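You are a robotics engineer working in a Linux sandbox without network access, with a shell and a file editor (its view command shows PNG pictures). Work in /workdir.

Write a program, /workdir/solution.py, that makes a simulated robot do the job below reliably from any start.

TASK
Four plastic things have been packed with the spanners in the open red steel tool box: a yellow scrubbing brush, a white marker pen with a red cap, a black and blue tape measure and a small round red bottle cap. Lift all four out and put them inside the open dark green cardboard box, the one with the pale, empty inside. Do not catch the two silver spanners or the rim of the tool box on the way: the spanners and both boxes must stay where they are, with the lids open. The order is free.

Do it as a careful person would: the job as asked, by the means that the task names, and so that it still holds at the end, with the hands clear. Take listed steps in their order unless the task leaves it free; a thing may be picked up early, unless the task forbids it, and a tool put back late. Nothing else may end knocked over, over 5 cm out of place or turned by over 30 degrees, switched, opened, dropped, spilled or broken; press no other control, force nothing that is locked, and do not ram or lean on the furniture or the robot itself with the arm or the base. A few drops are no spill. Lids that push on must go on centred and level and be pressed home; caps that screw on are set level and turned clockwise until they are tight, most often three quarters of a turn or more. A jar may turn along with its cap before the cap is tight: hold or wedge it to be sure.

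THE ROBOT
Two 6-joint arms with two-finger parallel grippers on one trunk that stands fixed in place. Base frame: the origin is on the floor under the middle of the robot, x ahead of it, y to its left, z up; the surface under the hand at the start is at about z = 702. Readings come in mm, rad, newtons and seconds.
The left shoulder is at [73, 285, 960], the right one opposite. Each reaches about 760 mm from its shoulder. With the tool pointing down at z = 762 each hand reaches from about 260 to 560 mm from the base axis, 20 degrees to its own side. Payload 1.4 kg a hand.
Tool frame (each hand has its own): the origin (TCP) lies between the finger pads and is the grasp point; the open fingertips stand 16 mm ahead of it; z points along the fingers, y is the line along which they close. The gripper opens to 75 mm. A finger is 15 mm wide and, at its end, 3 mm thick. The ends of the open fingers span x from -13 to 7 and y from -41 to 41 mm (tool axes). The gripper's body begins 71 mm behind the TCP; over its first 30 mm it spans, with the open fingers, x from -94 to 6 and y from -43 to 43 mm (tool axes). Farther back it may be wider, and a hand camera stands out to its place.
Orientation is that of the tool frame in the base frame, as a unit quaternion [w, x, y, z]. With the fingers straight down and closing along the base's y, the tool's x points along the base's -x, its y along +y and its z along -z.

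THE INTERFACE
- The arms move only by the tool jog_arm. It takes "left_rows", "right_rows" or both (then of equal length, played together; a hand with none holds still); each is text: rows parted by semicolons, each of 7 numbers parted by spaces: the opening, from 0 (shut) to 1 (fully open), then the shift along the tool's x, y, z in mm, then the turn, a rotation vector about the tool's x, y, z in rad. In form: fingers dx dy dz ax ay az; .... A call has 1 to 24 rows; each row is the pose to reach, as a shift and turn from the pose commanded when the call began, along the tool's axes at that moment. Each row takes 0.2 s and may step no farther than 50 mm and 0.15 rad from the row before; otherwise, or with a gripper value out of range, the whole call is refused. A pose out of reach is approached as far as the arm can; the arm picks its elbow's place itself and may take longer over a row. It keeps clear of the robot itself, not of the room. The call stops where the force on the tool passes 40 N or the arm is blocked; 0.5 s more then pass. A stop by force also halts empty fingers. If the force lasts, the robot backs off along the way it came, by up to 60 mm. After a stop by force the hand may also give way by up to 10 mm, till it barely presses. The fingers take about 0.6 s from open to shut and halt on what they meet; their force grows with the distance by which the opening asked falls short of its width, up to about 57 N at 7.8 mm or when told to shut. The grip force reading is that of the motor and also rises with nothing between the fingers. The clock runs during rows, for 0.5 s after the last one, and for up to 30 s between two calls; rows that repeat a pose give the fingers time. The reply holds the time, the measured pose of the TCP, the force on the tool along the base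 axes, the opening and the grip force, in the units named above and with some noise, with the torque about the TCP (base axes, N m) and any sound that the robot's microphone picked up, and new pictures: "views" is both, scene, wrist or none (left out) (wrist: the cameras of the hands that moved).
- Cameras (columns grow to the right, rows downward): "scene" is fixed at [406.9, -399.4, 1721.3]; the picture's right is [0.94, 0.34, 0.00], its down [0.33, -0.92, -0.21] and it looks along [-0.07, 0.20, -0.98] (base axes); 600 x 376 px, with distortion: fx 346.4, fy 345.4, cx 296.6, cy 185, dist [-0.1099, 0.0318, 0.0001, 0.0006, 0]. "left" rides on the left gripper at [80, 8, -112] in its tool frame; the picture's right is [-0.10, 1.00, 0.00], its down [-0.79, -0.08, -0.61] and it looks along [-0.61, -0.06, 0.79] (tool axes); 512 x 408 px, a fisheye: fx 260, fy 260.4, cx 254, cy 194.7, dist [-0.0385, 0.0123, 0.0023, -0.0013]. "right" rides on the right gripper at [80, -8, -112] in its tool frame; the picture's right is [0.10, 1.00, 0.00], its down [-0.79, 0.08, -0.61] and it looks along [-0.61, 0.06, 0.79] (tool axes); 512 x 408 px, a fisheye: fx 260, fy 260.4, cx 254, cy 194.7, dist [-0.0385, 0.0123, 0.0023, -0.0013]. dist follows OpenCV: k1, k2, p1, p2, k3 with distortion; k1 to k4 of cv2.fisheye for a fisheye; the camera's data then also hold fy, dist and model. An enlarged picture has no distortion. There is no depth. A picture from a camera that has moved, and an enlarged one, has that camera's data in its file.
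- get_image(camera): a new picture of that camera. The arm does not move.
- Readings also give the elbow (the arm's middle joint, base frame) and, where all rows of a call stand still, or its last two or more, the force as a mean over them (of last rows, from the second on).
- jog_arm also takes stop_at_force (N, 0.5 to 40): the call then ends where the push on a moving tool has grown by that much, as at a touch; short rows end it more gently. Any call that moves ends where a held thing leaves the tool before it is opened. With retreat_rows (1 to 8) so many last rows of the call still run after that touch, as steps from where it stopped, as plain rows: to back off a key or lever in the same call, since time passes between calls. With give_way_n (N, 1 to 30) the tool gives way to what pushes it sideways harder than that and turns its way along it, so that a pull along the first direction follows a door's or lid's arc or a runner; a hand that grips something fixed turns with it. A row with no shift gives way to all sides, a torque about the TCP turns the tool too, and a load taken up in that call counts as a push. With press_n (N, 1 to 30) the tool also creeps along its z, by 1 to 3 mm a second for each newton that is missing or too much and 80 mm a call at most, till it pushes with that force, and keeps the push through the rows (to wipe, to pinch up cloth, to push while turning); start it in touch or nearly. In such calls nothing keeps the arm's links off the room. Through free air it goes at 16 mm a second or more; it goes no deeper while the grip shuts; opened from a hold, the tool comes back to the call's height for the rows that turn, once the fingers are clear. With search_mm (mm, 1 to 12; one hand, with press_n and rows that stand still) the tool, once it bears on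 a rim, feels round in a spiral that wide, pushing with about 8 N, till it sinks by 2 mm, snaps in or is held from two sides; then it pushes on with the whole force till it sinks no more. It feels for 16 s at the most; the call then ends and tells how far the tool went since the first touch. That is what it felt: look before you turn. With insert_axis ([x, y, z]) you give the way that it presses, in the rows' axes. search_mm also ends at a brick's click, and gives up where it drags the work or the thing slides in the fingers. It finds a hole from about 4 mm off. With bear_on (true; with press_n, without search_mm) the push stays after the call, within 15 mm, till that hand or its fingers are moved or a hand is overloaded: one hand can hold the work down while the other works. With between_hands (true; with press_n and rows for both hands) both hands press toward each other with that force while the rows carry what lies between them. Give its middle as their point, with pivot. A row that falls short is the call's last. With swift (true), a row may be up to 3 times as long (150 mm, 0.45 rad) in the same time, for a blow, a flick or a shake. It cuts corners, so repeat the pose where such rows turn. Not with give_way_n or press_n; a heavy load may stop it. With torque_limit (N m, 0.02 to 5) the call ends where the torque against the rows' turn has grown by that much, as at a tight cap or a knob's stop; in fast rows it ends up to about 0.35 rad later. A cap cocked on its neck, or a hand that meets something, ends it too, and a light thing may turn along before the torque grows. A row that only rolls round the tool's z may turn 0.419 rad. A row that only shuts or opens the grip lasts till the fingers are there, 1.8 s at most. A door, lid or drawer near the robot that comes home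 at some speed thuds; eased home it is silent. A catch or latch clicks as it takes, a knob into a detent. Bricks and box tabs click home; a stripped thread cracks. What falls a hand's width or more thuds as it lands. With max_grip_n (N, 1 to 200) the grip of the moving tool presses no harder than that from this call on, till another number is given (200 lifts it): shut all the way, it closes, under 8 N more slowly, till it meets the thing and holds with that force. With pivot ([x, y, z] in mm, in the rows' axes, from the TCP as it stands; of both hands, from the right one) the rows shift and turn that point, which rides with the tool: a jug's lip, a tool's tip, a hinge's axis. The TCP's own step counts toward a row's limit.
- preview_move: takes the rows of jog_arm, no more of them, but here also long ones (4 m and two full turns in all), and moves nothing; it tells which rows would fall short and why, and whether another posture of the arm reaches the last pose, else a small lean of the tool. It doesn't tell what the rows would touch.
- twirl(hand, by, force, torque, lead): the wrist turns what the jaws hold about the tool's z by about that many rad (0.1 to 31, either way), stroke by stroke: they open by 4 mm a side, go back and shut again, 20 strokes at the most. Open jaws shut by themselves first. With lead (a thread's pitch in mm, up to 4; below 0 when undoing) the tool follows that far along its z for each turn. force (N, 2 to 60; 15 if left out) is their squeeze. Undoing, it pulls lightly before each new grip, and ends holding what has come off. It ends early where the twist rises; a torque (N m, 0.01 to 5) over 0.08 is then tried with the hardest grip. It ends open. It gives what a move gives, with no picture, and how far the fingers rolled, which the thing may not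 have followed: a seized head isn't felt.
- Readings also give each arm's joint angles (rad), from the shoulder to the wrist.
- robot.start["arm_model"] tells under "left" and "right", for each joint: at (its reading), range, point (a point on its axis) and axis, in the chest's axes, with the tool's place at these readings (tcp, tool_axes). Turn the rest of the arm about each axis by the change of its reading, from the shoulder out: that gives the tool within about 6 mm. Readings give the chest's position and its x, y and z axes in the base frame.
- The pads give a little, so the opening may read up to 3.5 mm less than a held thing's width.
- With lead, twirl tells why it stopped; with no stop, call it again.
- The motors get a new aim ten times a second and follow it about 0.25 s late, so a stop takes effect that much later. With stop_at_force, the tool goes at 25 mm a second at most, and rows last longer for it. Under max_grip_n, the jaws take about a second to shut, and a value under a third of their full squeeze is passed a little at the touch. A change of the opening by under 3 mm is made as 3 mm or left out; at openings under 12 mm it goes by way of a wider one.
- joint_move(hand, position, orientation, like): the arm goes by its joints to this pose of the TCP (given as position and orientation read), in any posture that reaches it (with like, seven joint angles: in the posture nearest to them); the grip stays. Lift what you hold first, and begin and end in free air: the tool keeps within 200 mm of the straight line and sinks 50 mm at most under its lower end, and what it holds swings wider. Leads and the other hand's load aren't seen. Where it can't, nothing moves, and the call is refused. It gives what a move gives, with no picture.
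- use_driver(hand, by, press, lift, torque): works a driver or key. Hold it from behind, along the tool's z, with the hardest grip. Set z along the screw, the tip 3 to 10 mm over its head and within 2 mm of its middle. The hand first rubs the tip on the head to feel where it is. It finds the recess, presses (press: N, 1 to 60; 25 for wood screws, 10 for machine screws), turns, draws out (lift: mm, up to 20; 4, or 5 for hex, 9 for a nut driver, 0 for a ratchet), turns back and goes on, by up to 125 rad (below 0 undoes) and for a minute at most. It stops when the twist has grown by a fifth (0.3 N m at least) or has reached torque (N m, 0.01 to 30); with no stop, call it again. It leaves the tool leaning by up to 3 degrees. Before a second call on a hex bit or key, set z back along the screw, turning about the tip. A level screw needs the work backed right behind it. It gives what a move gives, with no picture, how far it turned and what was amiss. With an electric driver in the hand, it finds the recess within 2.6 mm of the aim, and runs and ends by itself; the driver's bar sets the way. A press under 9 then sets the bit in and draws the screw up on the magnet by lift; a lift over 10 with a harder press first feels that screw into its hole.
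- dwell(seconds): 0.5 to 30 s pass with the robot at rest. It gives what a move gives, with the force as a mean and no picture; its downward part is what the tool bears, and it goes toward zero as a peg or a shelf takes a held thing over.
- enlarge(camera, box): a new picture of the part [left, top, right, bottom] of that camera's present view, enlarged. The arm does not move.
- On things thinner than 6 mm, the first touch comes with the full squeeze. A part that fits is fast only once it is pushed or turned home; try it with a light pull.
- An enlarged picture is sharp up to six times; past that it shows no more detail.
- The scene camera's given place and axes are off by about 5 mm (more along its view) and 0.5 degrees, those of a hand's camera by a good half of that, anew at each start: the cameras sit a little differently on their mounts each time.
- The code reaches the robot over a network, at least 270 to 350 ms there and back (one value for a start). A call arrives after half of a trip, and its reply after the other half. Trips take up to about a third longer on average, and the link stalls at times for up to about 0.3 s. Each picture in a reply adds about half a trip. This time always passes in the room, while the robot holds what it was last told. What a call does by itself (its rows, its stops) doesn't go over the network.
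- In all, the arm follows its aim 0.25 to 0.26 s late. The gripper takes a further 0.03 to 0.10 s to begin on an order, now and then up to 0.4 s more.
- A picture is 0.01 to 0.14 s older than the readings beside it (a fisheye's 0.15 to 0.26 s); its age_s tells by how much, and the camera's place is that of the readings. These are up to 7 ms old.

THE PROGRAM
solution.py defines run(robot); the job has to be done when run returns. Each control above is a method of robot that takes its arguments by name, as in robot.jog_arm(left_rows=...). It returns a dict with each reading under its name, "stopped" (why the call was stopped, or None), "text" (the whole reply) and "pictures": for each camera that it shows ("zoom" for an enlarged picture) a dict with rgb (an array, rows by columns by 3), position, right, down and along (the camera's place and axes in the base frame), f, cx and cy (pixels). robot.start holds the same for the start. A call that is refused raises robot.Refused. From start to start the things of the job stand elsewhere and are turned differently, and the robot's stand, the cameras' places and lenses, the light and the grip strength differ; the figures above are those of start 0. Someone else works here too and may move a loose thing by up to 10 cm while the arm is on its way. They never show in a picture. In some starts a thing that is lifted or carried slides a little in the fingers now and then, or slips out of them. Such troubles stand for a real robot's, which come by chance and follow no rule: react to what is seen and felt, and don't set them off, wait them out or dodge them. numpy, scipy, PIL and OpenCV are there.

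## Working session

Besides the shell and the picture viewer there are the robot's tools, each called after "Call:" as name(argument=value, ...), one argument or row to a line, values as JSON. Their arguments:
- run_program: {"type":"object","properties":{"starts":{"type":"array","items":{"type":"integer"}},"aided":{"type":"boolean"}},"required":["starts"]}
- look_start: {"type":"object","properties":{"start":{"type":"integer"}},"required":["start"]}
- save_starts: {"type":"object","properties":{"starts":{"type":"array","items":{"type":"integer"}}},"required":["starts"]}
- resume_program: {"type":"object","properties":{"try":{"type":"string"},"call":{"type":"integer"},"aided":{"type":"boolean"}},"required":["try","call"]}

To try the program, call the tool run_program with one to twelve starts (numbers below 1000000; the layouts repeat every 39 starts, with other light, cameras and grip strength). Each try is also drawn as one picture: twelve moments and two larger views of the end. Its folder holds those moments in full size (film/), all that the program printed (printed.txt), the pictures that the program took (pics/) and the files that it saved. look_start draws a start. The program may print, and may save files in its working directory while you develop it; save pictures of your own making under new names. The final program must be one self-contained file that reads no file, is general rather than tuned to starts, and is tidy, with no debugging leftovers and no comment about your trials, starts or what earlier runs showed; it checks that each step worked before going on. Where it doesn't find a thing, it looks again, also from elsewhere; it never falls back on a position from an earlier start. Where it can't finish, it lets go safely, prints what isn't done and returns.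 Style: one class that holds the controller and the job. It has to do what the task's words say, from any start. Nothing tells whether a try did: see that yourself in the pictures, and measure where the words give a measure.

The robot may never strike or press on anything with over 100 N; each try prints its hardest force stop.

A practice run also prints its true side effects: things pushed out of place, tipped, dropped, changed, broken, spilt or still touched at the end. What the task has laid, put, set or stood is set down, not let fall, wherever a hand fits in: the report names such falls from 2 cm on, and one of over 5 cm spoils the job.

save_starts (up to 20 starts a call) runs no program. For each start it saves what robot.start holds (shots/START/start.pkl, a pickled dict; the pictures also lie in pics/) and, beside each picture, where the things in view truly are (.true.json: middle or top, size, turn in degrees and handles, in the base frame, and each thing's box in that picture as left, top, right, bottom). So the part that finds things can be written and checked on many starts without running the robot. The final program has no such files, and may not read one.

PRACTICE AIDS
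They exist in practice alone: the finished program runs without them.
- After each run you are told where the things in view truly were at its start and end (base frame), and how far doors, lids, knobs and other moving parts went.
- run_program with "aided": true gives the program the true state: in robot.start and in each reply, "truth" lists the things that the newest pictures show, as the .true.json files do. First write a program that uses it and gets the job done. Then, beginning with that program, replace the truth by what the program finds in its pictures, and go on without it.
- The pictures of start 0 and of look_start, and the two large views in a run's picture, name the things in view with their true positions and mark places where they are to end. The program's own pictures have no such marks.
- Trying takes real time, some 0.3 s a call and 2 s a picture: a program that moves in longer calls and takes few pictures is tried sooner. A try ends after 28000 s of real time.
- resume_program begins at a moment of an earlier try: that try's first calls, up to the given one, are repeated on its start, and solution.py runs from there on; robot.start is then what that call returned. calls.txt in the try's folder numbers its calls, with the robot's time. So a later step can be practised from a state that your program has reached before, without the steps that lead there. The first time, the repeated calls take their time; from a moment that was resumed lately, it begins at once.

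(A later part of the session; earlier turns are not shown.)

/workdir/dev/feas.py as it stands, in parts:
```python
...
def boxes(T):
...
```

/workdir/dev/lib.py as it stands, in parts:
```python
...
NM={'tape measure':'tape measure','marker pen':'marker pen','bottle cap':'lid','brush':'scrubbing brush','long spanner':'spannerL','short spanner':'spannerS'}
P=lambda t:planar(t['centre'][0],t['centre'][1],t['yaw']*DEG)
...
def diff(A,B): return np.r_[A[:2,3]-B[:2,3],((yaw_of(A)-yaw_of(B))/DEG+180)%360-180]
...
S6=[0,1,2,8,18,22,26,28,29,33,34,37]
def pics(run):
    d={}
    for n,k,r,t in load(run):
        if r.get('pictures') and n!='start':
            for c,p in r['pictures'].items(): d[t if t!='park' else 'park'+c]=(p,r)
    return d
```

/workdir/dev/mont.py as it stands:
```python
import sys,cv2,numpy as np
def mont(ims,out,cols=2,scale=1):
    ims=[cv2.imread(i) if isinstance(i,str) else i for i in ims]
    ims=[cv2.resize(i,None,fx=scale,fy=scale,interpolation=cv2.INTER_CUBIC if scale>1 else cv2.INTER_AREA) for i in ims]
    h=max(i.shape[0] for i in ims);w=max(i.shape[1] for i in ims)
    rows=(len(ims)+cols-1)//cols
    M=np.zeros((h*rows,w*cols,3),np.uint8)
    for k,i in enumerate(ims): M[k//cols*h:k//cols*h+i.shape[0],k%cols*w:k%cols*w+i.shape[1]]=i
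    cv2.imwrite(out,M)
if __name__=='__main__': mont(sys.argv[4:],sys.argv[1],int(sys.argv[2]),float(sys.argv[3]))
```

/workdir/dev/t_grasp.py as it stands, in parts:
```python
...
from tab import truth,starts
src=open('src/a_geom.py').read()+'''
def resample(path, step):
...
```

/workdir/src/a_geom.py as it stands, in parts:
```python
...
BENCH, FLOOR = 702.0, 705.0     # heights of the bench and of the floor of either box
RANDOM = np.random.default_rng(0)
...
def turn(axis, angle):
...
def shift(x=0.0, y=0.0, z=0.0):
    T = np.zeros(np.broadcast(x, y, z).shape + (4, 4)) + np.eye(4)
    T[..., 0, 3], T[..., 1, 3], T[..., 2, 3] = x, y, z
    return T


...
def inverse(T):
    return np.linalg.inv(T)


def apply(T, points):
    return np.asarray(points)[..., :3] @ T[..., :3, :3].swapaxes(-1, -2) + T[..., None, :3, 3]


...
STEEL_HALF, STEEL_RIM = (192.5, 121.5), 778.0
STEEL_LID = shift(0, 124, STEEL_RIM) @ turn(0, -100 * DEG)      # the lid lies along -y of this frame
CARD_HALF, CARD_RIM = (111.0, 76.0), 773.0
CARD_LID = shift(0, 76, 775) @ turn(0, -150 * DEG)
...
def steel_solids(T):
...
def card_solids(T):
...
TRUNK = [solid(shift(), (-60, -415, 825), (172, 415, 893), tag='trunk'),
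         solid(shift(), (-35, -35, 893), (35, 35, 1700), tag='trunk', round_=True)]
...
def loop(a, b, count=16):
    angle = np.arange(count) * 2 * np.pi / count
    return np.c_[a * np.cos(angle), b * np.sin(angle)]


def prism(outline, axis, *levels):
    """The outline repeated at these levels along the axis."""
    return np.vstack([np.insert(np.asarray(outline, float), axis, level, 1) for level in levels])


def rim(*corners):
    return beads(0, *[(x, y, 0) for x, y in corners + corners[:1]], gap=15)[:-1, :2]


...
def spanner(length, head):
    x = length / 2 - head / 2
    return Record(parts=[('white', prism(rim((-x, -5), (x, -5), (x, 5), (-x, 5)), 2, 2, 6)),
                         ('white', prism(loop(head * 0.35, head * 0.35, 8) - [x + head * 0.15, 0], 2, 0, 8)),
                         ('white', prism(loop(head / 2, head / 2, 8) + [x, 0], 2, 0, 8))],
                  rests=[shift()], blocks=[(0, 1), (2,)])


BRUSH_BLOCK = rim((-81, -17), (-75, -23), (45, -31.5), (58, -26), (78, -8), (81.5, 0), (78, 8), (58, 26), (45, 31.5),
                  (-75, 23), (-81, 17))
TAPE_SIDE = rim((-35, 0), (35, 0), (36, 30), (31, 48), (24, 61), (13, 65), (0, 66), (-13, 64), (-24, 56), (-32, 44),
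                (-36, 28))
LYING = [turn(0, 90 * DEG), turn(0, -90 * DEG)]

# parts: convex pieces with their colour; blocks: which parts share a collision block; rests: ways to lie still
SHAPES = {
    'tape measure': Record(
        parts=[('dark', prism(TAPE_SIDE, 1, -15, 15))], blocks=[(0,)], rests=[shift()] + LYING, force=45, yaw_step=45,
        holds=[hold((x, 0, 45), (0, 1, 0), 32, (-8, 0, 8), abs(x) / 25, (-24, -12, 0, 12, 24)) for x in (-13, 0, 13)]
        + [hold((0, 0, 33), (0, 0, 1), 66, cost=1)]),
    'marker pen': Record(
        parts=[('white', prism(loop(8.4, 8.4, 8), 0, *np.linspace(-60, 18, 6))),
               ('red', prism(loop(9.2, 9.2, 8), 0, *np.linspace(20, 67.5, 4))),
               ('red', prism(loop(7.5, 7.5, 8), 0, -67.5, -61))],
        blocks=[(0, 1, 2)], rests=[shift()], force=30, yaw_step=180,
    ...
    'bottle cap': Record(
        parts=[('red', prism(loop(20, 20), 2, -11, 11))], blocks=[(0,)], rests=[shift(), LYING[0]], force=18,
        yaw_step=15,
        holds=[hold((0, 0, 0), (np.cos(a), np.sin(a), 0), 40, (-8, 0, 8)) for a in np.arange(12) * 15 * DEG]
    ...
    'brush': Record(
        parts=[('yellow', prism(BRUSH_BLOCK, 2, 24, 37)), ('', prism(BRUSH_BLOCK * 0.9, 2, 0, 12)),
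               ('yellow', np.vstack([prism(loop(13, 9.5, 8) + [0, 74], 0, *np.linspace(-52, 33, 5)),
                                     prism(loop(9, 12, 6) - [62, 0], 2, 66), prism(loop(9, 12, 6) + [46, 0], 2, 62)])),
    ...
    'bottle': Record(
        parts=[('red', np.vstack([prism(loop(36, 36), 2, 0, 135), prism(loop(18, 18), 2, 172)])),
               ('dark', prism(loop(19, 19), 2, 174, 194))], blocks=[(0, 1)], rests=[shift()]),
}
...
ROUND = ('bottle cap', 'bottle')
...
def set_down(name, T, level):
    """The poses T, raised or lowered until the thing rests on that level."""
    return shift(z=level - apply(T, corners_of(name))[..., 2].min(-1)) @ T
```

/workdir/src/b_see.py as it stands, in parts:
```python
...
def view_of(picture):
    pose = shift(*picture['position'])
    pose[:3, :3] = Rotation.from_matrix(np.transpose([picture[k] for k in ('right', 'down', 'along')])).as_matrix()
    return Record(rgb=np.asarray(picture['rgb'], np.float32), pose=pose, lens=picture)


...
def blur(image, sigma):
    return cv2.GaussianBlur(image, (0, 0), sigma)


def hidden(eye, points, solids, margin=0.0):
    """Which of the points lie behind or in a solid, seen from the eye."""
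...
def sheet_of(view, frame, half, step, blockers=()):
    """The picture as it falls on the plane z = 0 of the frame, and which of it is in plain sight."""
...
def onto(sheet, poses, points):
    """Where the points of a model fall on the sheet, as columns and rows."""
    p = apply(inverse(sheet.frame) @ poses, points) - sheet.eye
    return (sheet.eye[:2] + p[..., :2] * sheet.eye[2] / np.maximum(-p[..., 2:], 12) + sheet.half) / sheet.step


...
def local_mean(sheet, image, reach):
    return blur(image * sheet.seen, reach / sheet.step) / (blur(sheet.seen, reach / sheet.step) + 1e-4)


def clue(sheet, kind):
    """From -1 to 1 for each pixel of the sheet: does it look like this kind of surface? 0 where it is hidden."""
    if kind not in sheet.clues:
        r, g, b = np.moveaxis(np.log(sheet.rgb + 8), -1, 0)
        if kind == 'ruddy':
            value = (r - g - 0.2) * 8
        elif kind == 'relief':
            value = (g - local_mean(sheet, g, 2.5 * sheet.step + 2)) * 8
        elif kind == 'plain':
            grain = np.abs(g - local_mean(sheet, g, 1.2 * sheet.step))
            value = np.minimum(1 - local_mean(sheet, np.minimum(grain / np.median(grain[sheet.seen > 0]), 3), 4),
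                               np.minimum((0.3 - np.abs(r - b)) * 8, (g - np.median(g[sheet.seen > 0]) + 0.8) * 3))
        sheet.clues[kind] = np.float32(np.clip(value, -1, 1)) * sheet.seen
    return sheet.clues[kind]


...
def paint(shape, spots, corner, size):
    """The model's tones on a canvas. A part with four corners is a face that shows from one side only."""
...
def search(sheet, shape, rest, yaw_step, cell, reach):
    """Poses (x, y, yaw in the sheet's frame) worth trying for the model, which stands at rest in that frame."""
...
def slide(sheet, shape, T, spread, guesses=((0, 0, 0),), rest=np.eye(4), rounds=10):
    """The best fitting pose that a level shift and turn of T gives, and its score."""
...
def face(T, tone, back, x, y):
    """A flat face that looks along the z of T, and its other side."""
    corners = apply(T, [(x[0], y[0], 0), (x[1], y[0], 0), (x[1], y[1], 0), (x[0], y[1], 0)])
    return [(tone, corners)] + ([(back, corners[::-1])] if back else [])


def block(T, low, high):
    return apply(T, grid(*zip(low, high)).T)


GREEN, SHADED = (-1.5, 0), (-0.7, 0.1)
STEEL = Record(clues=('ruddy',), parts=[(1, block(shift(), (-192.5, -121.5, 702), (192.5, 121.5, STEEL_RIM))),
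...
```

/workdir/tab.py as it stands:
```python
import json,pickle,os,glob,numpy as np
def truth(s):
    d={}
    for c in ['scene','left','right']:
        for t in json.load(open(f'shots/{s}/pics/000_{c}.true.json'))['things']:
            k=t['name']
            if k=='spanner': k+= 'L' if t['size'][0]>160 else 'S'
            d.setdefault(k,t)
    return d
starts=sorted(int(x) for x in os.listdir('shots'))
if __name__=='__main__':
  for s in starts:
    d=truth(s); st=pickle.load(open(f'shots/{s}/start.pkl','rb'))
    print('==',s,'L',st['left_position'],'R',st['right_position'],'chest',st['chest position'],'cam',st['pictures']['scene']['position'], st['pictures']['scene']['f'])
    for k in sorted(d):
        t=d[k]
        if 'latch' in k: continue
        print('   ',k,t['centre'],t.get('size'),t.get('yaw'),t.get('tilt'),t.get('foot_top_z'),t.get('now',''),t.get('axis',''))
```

View /workdir/v/a.png

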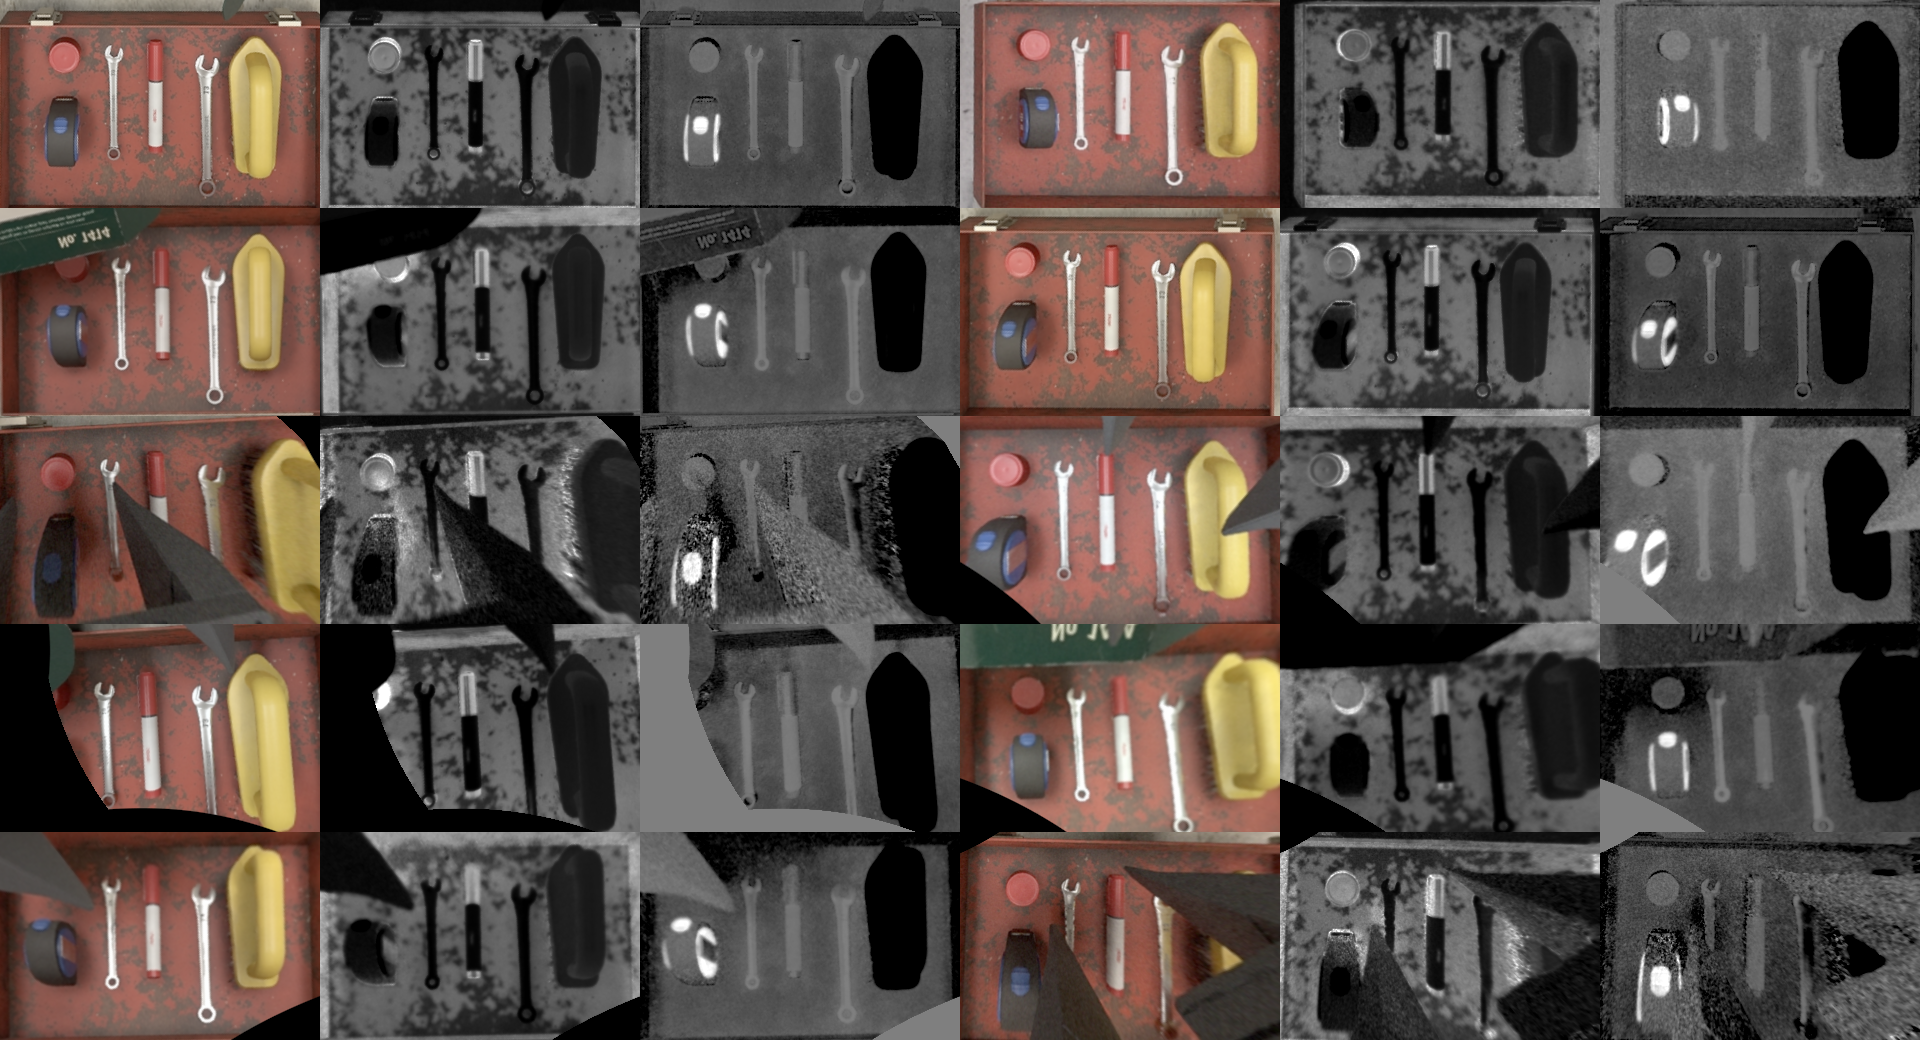

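```bash
cd /workdir && python - <<'E'
s=open('src/a_geom.py').read()
s=s.replace("""    return Record(parts=[('white', prism(rim((-x, -5), (x, -5), (x, 5), (-x, 5)), 2, 2, 6)),
                         ('white', prism(loop(head * 0.35, head * 0.35, 8) - [x + head * 0.15, 0], 2, 0, 8)),
                         ('white', prism(loop(head / 2, head / 2, 8) + [x, 0], 2, 0, 8))],
                  rests=[shift()], blocks=[(0, 1), (2,)])""","""    return Record(parts=[(1, prism(rim((-x, -5), (x, -5), (x, 5), (-x, 5)), 2, 2, 5)),
                         (0.4, prism(loop(head * 0.35, head * 0.35, 8) - [x + head * 0.15, 0], 2, 0, 7)),
                         (0.6, prism(loop(head / 2, head / 2, 8) + [x, 0], 2, 0, 7))],
                  clues=('white',), rests=[shift()], blocks=[(0, 1), (2,)])""")
s=s.replace("# parts: convex pieces with their colour; blocks:","# parts: convex pieces, each with a tone for each clue; blocks:")
s=s.replace("parts=[('dark', prism(TAPE_SIDE, 1, -15, 15))], blocks","clues=('dark',), parts=[(1, prism(TAPE_SIDE, 1, -15, 15))],\n        blocks")
s=s.replace("""        parts=[('white', prism(loop(8.4""","""        clues=('white', 'red'),
        parts=[((1, 0), prism(loop(8.4""").replace("('red', prism(loop(9.2","((0, 1), prism(loop(9.2").replace("('red', prism(loop(7.5","((0, 1), prism(loop(7.5")
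s=s.replace("parts=[('red', prism(loop(20, 20), 2, -11, 11))], blocks=[(0,)], rests=[shift(), LYING[0]], force=18,\n        yaw_step=15,","clues=('red',), parts=[(1, prism(loop(20, 20), 2, -11, 11))],\n        blocks=[(0,)], rests=[shift(), LYING[0]], force=18, yaw_step=15,")
s=s.replace("parts=[('yellow', prism(BRUSH_BLOCK, 2, 24, 37)), ('', prism(BRUSH_BLOCK * 0.9, 2, 0, 12)),","clues=('yellow',),\n        parts=[(0, prism(BRUSH_BLOCK * 0.9, 2, 0, 12)), (1, prism(BRUSH_BLOCK, 2, 24, 37)),").replace("('yellow', np","(1, np").replace("('yellow', prism","(1, prism")
s=s.replace("parts=[('red', np.vstack([prism(loop(36","clues=('ruddy', 'dark'),\n        parts=[((1, 0), np.vstack([prism(loop(36").replace("('dark', prism(loop(19","((0, 3), prism(loop(19")
open('src/a_geom.py','w').write(s)
s=open('src/b_see.py').read()
a=s.index("def clue(");b=s.index("# ---",a)
s=s[:a]+'''def background(sheet):
    """Log colours of the ground round each pixel: a median over a window wider than the small things."""
    size = np.maximum(np.array(sheet.seen.shape[::-1]) * sheet.step / 4, 1).astype(int)
    small, seen = (cv2.resize(a, size, interpolation=cv2.INTER_AREA) for a in (sheet.rgb, sheet.seen))
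    seen = np.float32(seen > 0.9)[..., None]
    weight = blur(seen, 8)[..., None] + 1e-6
    filled = np.where(seen, small, blur(small * seen, 8) / weight)
    median = np.float32(cv2.medianBlur(np.uint8(np.clip(filled, 0, 255)), 21))
    return np.log(cv2.resize(blur(median, 2), sheet.seen.shape[::-1]) + 4)


def clue(sheet, kind):
    """From -1 to 1 for each pixel of the sheet: does it look like this kind of surface? 0 where it is hidden."""
    if kind not in sheet.clues:
        if not sheet.clues:
            sheet.ground = background(sheet)
        r, g, b = np.moveaxis(np.log(sheet.rgb + 4), -1, 0)
        r0, g0, b0 = np.moveaxis(sheet.ground, -1, 0)
        if kind == 'ruddy':
            value = (r - g - 0.27) * 6
        elif kind == 'relief':
            value = (g - local_mean(sheet, g, 2.5 * sheet.step + 2)) * 8
        elif kind == 'crease':
            value = (blur(g, 0.6) - blur(g, 1.6)) * 25
        elif kind == 'plain':
            grain = np.abs(g - local_mean(sheet, g, 1.2 * sheet.step))
            value = np.minimum(1 - local_mean(sheet, np.minimum(grain / np.median(grain[sheet.seen > 0]), 3), 4),
                               np.minimum((0.3 - np.abs(r - b)) * 8, (g - np.median(g[sheet.seen > 0]) + 0.8) * 3))
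        elif kind == 'yellow':
            value = (g - b - 0.6 * (r - g) - 0.3) * 6
        elif kind == 'white':
            value = np.minimum(np.minimum(0.36 - r + g, 0.4 - g + b) * 6, (g - r0 + 0.45) * 5)
        elif kind == 'dark':
            value = np.maximum(np.minimum((0.42 - r + b - 0.3 * (r - r0 + 0.7)) * 5, (r0 - r - 0.55) * 5),
                               (b - r - 0.15) * 5)
        else:
            value = np.minimum((r - g - 0.55) * 6, CAPW[0] * (r - g - r0 + g0) + CAPW[1] * (b - g - b0 + g0) + CAPW[2] * (r - r0) + CAPW[3])
        sheet.clues[kind] = np.float32(np.clip(value, -1, 1)) * sheet.seen
    return sheet.clues[kind]

CAPW = [3, 8, 2, -1.3]

'''+s[b:]
a=s.index("GREEN, SHADED")
s=s[:a]+'''def judge(sheet, shape, T):
    """Which share of the model is in sight, and how well its worst clue agrees there (-1 to 1)."""
    spots = onto(sheet, T, np.vstack([points for _, points in shape.parts]))
    low = np.clip(spots.min(0), -1000, 1000)
    whole = np.abs(paint(shape, spots, low, np.clip(spots.max(0) - low + 2, 1, 1000).astype(int))).sum((0, 1))
    canvas = paint(shape, spots, 0, sheet.seen.shape[::-1])
    shown = (np.abs(canvas) * sheet.seen[..., None]).sum((0, 1))
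    agreed = np.array([np.vdot(canvas[..., i], clue(sheet, kind)) for i, kind in enumerate(shape.clues)])
    return (shown / (whole + 1)).min(), (agreed / (shown + 1)).min()


def claim(sheet, shape, T):
    """Take the pixels that a found thing covers out of the search for the others."""
    spots = onto(sheet, T, np.vstack([points for _, points in shape.parts]))
    covered = np.uint8(paint(shape, spots, 0, sheet.seen.shape[::-1]).any(-1))
    sheet.seen = sheet.seen * (1 - cv2.dilate(covered, np.ones((3, 3))))
    sheet.clues = {kind: values * sheet.seen for kind, values in sheet.clues.items()}


def coarser(sheet, factor, kinds):
    def shrink(a):
        return cv2.resize(a, None, fx=1 / factor, fy=1 / factor, interpolation=cv2.INTER_AREA)
    return Record(**{**vars(sheet), 'step': sheet.step * factor, 'seen': shrink(sheet.seen),
                     'half': sheet.half - sheet.step * (factor - 1) / 2,
                     'clues': {kind: shrink(clue(sheet, kind)) for kind in kinds}})


def hunt(sheet, name):
    """The best pose for the thing anywhere on the sheet, in any of the ways in which it can lie."""
    shape, found = SHAPES[name], []
    rough = coarser(sheet, max(int(3.5 / sheet.step), 1), shape.clues)
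    for i, rest in enumerate(shape.rests):
        rest = set_down(name, rest, 0)
        guesses = search(rough, shape, rest, 360 if name in ROUND and not i else 15, max(sheet.eye[2] / 4, 70), 150)
        if len(guesses):
            T, value = slide(sheet, shape, sheet.frame, 3, guesses, rest)
            found.append((value * (0.85 if i else 1), i, T))
    return max(found)[2] if found else None


def shell(half, rim, thick, inner, floor, outer):
    """An open box as seen from above: its inner walls, its floor and those outer walls that face the eye."""
    (x, y), (dx, dy) = half, thick
    return (face(shift(z=rim), inner, None, (-x, x), (-y, y))
            + face(shift(z=FLOOR), floor, None, (dx - x, x - dx), (dy - y, y - dy))
            + [part for i, (a, b) in enumerate(((x, y), (y, x)) * 2) for part in
               face(turn(2, i * np.pi / 2) @ shift(y=-b) @ turn(0, np.pi / 2), outer, None, (-a, a), (BENCH, rim))])


def lines(tone, width, T, *corners):
    corners = apply(T, corners)
    return [(tone, block(shift(), np.full(3, -width / 2), np.full(3, width / 2)) * [1, 1, 0.2]
             + np.tile([a, b], (4, 1))) for a, b in zip(corners[:-1], corners[1:])]


def strip(tone, T, low, high):
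    return [(tone, block(T, low, high))]


GREEN = (-1.5, 0, 0)
STEEL = Record(clues=('ruddy', 'relief'), parts=(
    shell(STEEL_HALF, STEEL_RIM, (2, 2), (1, -1), (1, 0), (1, -1))
    + strip((1, -1), STEEL_LID, (-194, -247, 0), (194, -2, 26))
    + strip((-1, 3), shift(), (-185, 122.5, 777), (185, 125.5, 779))))
CARD = Record(clues=('relief', 'plain', 'crease'), parts=(
    shell(CARD_HALF, CARD_RIM, (4, 1.5), (-0.7, 0.1, 0), (0, 0.2, 0), GREEN)
    + [part for low, high in (((-111, -76), (111, -75)), ((-111, 75), (111, 76)), ((-111, -76), (-109, 76)),
                              ((109, -76), (111, 76)))
       for part in strip((-0.7, 0, -2), shift(), (*low, CARD_RIM - 1), (*high, CARD_RIM))]
    + face(CARD_LID @ turn(1, np.pi), (0.7, 0.2, 0), GREEN, (-111, 111), (-153, -1))
    + face(CARD_LID @ shift(y=-153) @ turn(0, np.pi / 2), GREEN, (0, 0, 0), (-145, 145), (-64, 0))))


# ------------------------------------------------------------------------------- matching a view to the map

def matches(old, new, size, reach):
    """Points of the ground on the old sheet, and where the same pattern lies on the new one."""
    def pattern(sheet):
        red = np.log(sheet.rgb[..., 0] + 10)
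        return np.clip(local_mean(sheet, red, 0.7 * sheet.step) - local_mean(sheet, red, 4 * sheet.step),
                       -0.15, 0.15) * sheet.seen
    a, b = pattern(old), np.pad(pattern(new), reach)
    usable = cv2.blur(old.seen * new.seen, (2 * size + 1,) * 2, borderType=cv2.BORDER_CONSTANT) > 0.7
    usable[:size] = usable[-size:] = usable[:, :size] = usable[:, -size:] = False
    places, pairs = np.argwhere(usable[::size, ::size]) * size, []
    for y, x in places[RANDOM.permutation(len(places))[:500]]:
        fit = cv2.matchTemplate(b[y - size:y + size + 2 * reach + 1, x - size:x + size + 2 * reach + 1],
                                a[y - size:y + size + 1, x - size:x + size + 1], cv2.TM_CCOEFF_NORMED)
        _, top, _, (i, j) = cv2.minMaxLoc(fit)
        if top > 0.5 and 0 < i < 2 * reach and 0 < j < 2 * reach:
            before, after = fit[[j, j - 1], [i - 1, i]], fit[[j, j + 1], [i + 1, i]]
            offset = np.array([i, j]) - reach + 0.5 * (after - before) / (2 * top - after - before + 1e-6)
            pairs.append((old.points[y, x], old.points[y, x] + old.frame[:3, :2] @ offset * old.step))
    return np.array(pairs).reshape(-1, 2, 3).transpose(1, 0, 2)
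'''
a=s.index("def lines(");b=s.index("def strip(");s=s[:a]+s[b:]
open('src/b_see.py','w').write(s)
E
cat > dev/t_box.py <<'E'
from lib import *
out={};ims=[]
for s in list(map(int,sys.argv[1:])) or S6:
    d=pics(f'006_start{s}');T=truth(s);t=time.time();v=view_of(d['scene'][0]);B=list(TRUNK);A={}
    for k,M in (('steel',STEEL),('card',CARD)):
        F=shift(560,-80,775);sh=sheet_of(v,F,(460,690),3.,B)
        G=search(coarser(sh,4 if k=='steel' else 2,M.clues),M,shift(z=-775),8,230,520 if k=='steel' else 330)
        A[k],q=slide(sh,M,F,5,G,shift(z=-775));A[k+'0']=A[k]
    vc,vs=view_of(d['card'][0]),view_of(d['steel'][0])
    sh=sheet_of(vc,A['card']@shift(0,70,775),(220,220),1.25,TRUNK);A['card'],q=slide(sh,CARD,A['card'],3);jc=judge(sh,CARD,A['card'])
    sh=sheet_of(vs,A['steel']@shift(0,60,778),(300,240),1.5,TRUNK+card_solids(A['card'])[4:]);A['steel'],q=slide(sh,STEEL,A['steel'],3);js=judge(sh,STEEL,A['steel'])
    sh=sheet_of(vs,A['steel']@shift(z=FLOOR),STEEL_HALF,1.,TRUNK+card_solids(A['card'])+steel_solids(A['steel']));r=[]
    X=A['steel']@inverse(P(T['red tool box']))
    for name in ('brush','tape measure','marker pen','bottle cap','long spanner','short spanner'):
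        A[name]=hunt(sh,name);j=judge(sh,SHAPES[name],A[name]);e=diff(A[name],X@P(T[NM[name]]))
        r.append(f'{name[:3]} {e[0]:.1f} {e[1]:.1f} {(e[2]+90)%180-90:.0f}{"L" if A[name][2,2]<.9 else ""} {j[0]:.1f}/{j[1]:.2f}');claim(sh,SHAPES[name],A[name])
    print(s,diff(A['steel0'],A['steel']),diff(A['card0'],A['card']),'card',diff(A['card'],X@P(T['green brake pad box'])),'|',' | '.join(r),f'{time.time()-t:.0f}s',flush=True);out[s]=A
pickle.dump(out,open('v/boxes.pkl','wb'))
E
python dev/t_box.py
```

```text
0 [ 0.2 -0.  -0. ] [ 1.1  0.5 -0.1] card [ 0.6 -4.4 -0.7] | bru 2.3 -0.3 0 1.0/0.94 | tap 1.2 0.2 1 1.0/0.10 | mar 2.3 -0.1 -0 1.0/0.43 | bot 0.3 -2.2 65L 1.0/0.56 | lon 1.5 1.6 -1 1.0/0.74 | sho 0.4 -7.2 -0 1.0/0.65 10s
1 [ 1.3  0.3 -0. ] [0.8 0.7 0. ] card [0.5 2.1 0. ] | bru 2.7 2.0 -0 1.0/0.91 | tap 2.3 0.7 -7 1.0/0.10 | mar 2.6 1.9 -0 1.0/0.34 | bot 287.4 99.3 -76 0.5/0.62 | lon 1.1 2.8 -0 1.1/0.80 | sho 1.5 2.7 -0 1.0/0.86 10s
2 [ 1.4 -0.3 -0.6] [-1.8 -0.2 -1.2] card [1.2 5.2 0.1] | bru 1.2 0.7 -0 1.0/0.94 | tap 225.9 -68.3 -18 0.0/0.25 | mar 2.9 1.6 -1 1.0/0.34 | bot 1.2 3.8 74 1.0/0.45 | lon 1.2 2.0 -1 1.0/0.80 | sho 1.8 2.0 -1 1.0/0.77 10s
8 [0.2 0.5 0. ] [ 1.4 -0.   0. ] card [ 5.  -8.5 -0.8] | bru 2.0 -0.0 -0 1.0/0.90 | tap 230.5 -78.8 -28 0.0/0.17 | mar 0.7 -0.2 0 1.0/0.34 | bot 209.3 96.9 -75 0.4/0.18 | lon 0.3 2.2 -0 1.1/0.81 | sho -1.9 0.1 -0 0.9/0.81 9s
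18 [1.5 0.4 0. ] [ 0.2 -7.4  0.6] card [2.1 7.5 0.2] | bru 1.5 1.9 0 1.0/0.94 | tap 3.0 -46.3 1 0.3/0.52 | mar 2.9 1.9 1 0.7/0.10 | bot 208.6 99.8 -75 0.4/0.23 | lon 0.8 2.8 0 1.1/0.86 | sho 1.0 3.6 -0 0.5/0.81 9s
22 [0.4 1.7 0. ] [-1.2 -0.   0. ] card [ 0.1  7.5 -0.5] | bru -2.3 4.3 -1 1.0/0.92 | tap 369.5 93.6 45L 0.0/0.00 | mar -0.6 3.0 -0 0.9/0.38 | bot 2.0 1.7 -84 1.0/0.43 | lon -2.7 5.2 -1 1.0/0.84 | sho -1.8 3.5 -1 1.0/0.83 10s
26 [ 0.3  0.9 -0.2] [-0.4  1.3 -1.1] card [-0.1 -0.8 -0.1] | bru 2.2 0.9 -0 1.0/0.97 | tap 188.7 -102.5 76L 0.0/0.63 | mar 2.0 -1.5 -0 0.8/0.24 | bot -1.5 1.1 -79L 1.0/0.59 | lon -0.2 2.7 -1 1.0/0.77 | sho -0.0 1.7 -1 1.0/0.74 10s
28 [-0.8  0.2 -0.5] [ 0.6 -1.7 -0. ] card [ 1.7  4.  -1. ] | bru 0.6 2.2 -0 1.0/0.86 | tap 247.3 -143.1 63L 0.0/0.45 | mar 1.5 0.8 -0 0.9/0.23 | bot 244.6 -17.8 17L 0.3/0.17 | lon 0.1 3.4 -0 1.1/0.81 | sho 0.0 2.5 -1 1.0/0.84 9s
29 [-2.  -2.2 -0. ] [0.9 0.9 0. ] card [-1.6 -0.1 -0.2] | bru -12.5 -55.2 -14L 0.8/0.41 | tap -83.7 -46.3 15L 0.0/0.00 | mar 277.5 68.5 75 0.0/0.00 | bot 132.4 133.0 -25L 0.4/-0.88 | lon 25.3 -26.7 -0 0.9/0.53 | sho 293.4 105.6 -75 0.0/0.00 9s
33 [-0.6 -1.8  0.8] [5.4 3.5 3.4] card [13.9  7.4  6.4] | bru -1.6 1.7 -0 1.0/0.74 | tap 208.9 -105.2 10 0.2/0.51 | mar -0.3 -0.0 -0 0.6/0.03 | bot -4.2 -3.4 80 0.1/0.33 | lon -1.7 3.1 -0 1.1/0.84 | sho -2.2 1.9 -0 0.9/0.93 11s
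34 [6.1 1.5 0. ] [-1.5 -3.5  0. ] card [ 6.1  3.6 -0.3] | bru 1.9 3.6 -0 1.0/0.94 | tap 224.2 -66.6 4 0.0/0.06 | mar 3.3 3.2 -0 1.0/0.30 | bot 1.6 1.9 74L 1.0/0.39 | lon 1.5 3.0 -0 1.0/0.70 | sho 2.3 0.2 0 0.9/0.69 9s
37 [ 0.1 -0.9 -0. ] [ 1.2 -1.   0.1] card [1.2 0.9 0.5] | bru 0.8 0.8 -0 1.0/0.93 | tap 199.8 -141.7 -65L 0.0/0.31 | mar 2.0 -1.3 -0 1.0/0.40 | bot 0.7 0.3 -89L 1.0/0.63 | lon 0.7 3.3 -0 1.0/0.79 | sho 0.1 0.5 -0 1.0/0.75 10s
```

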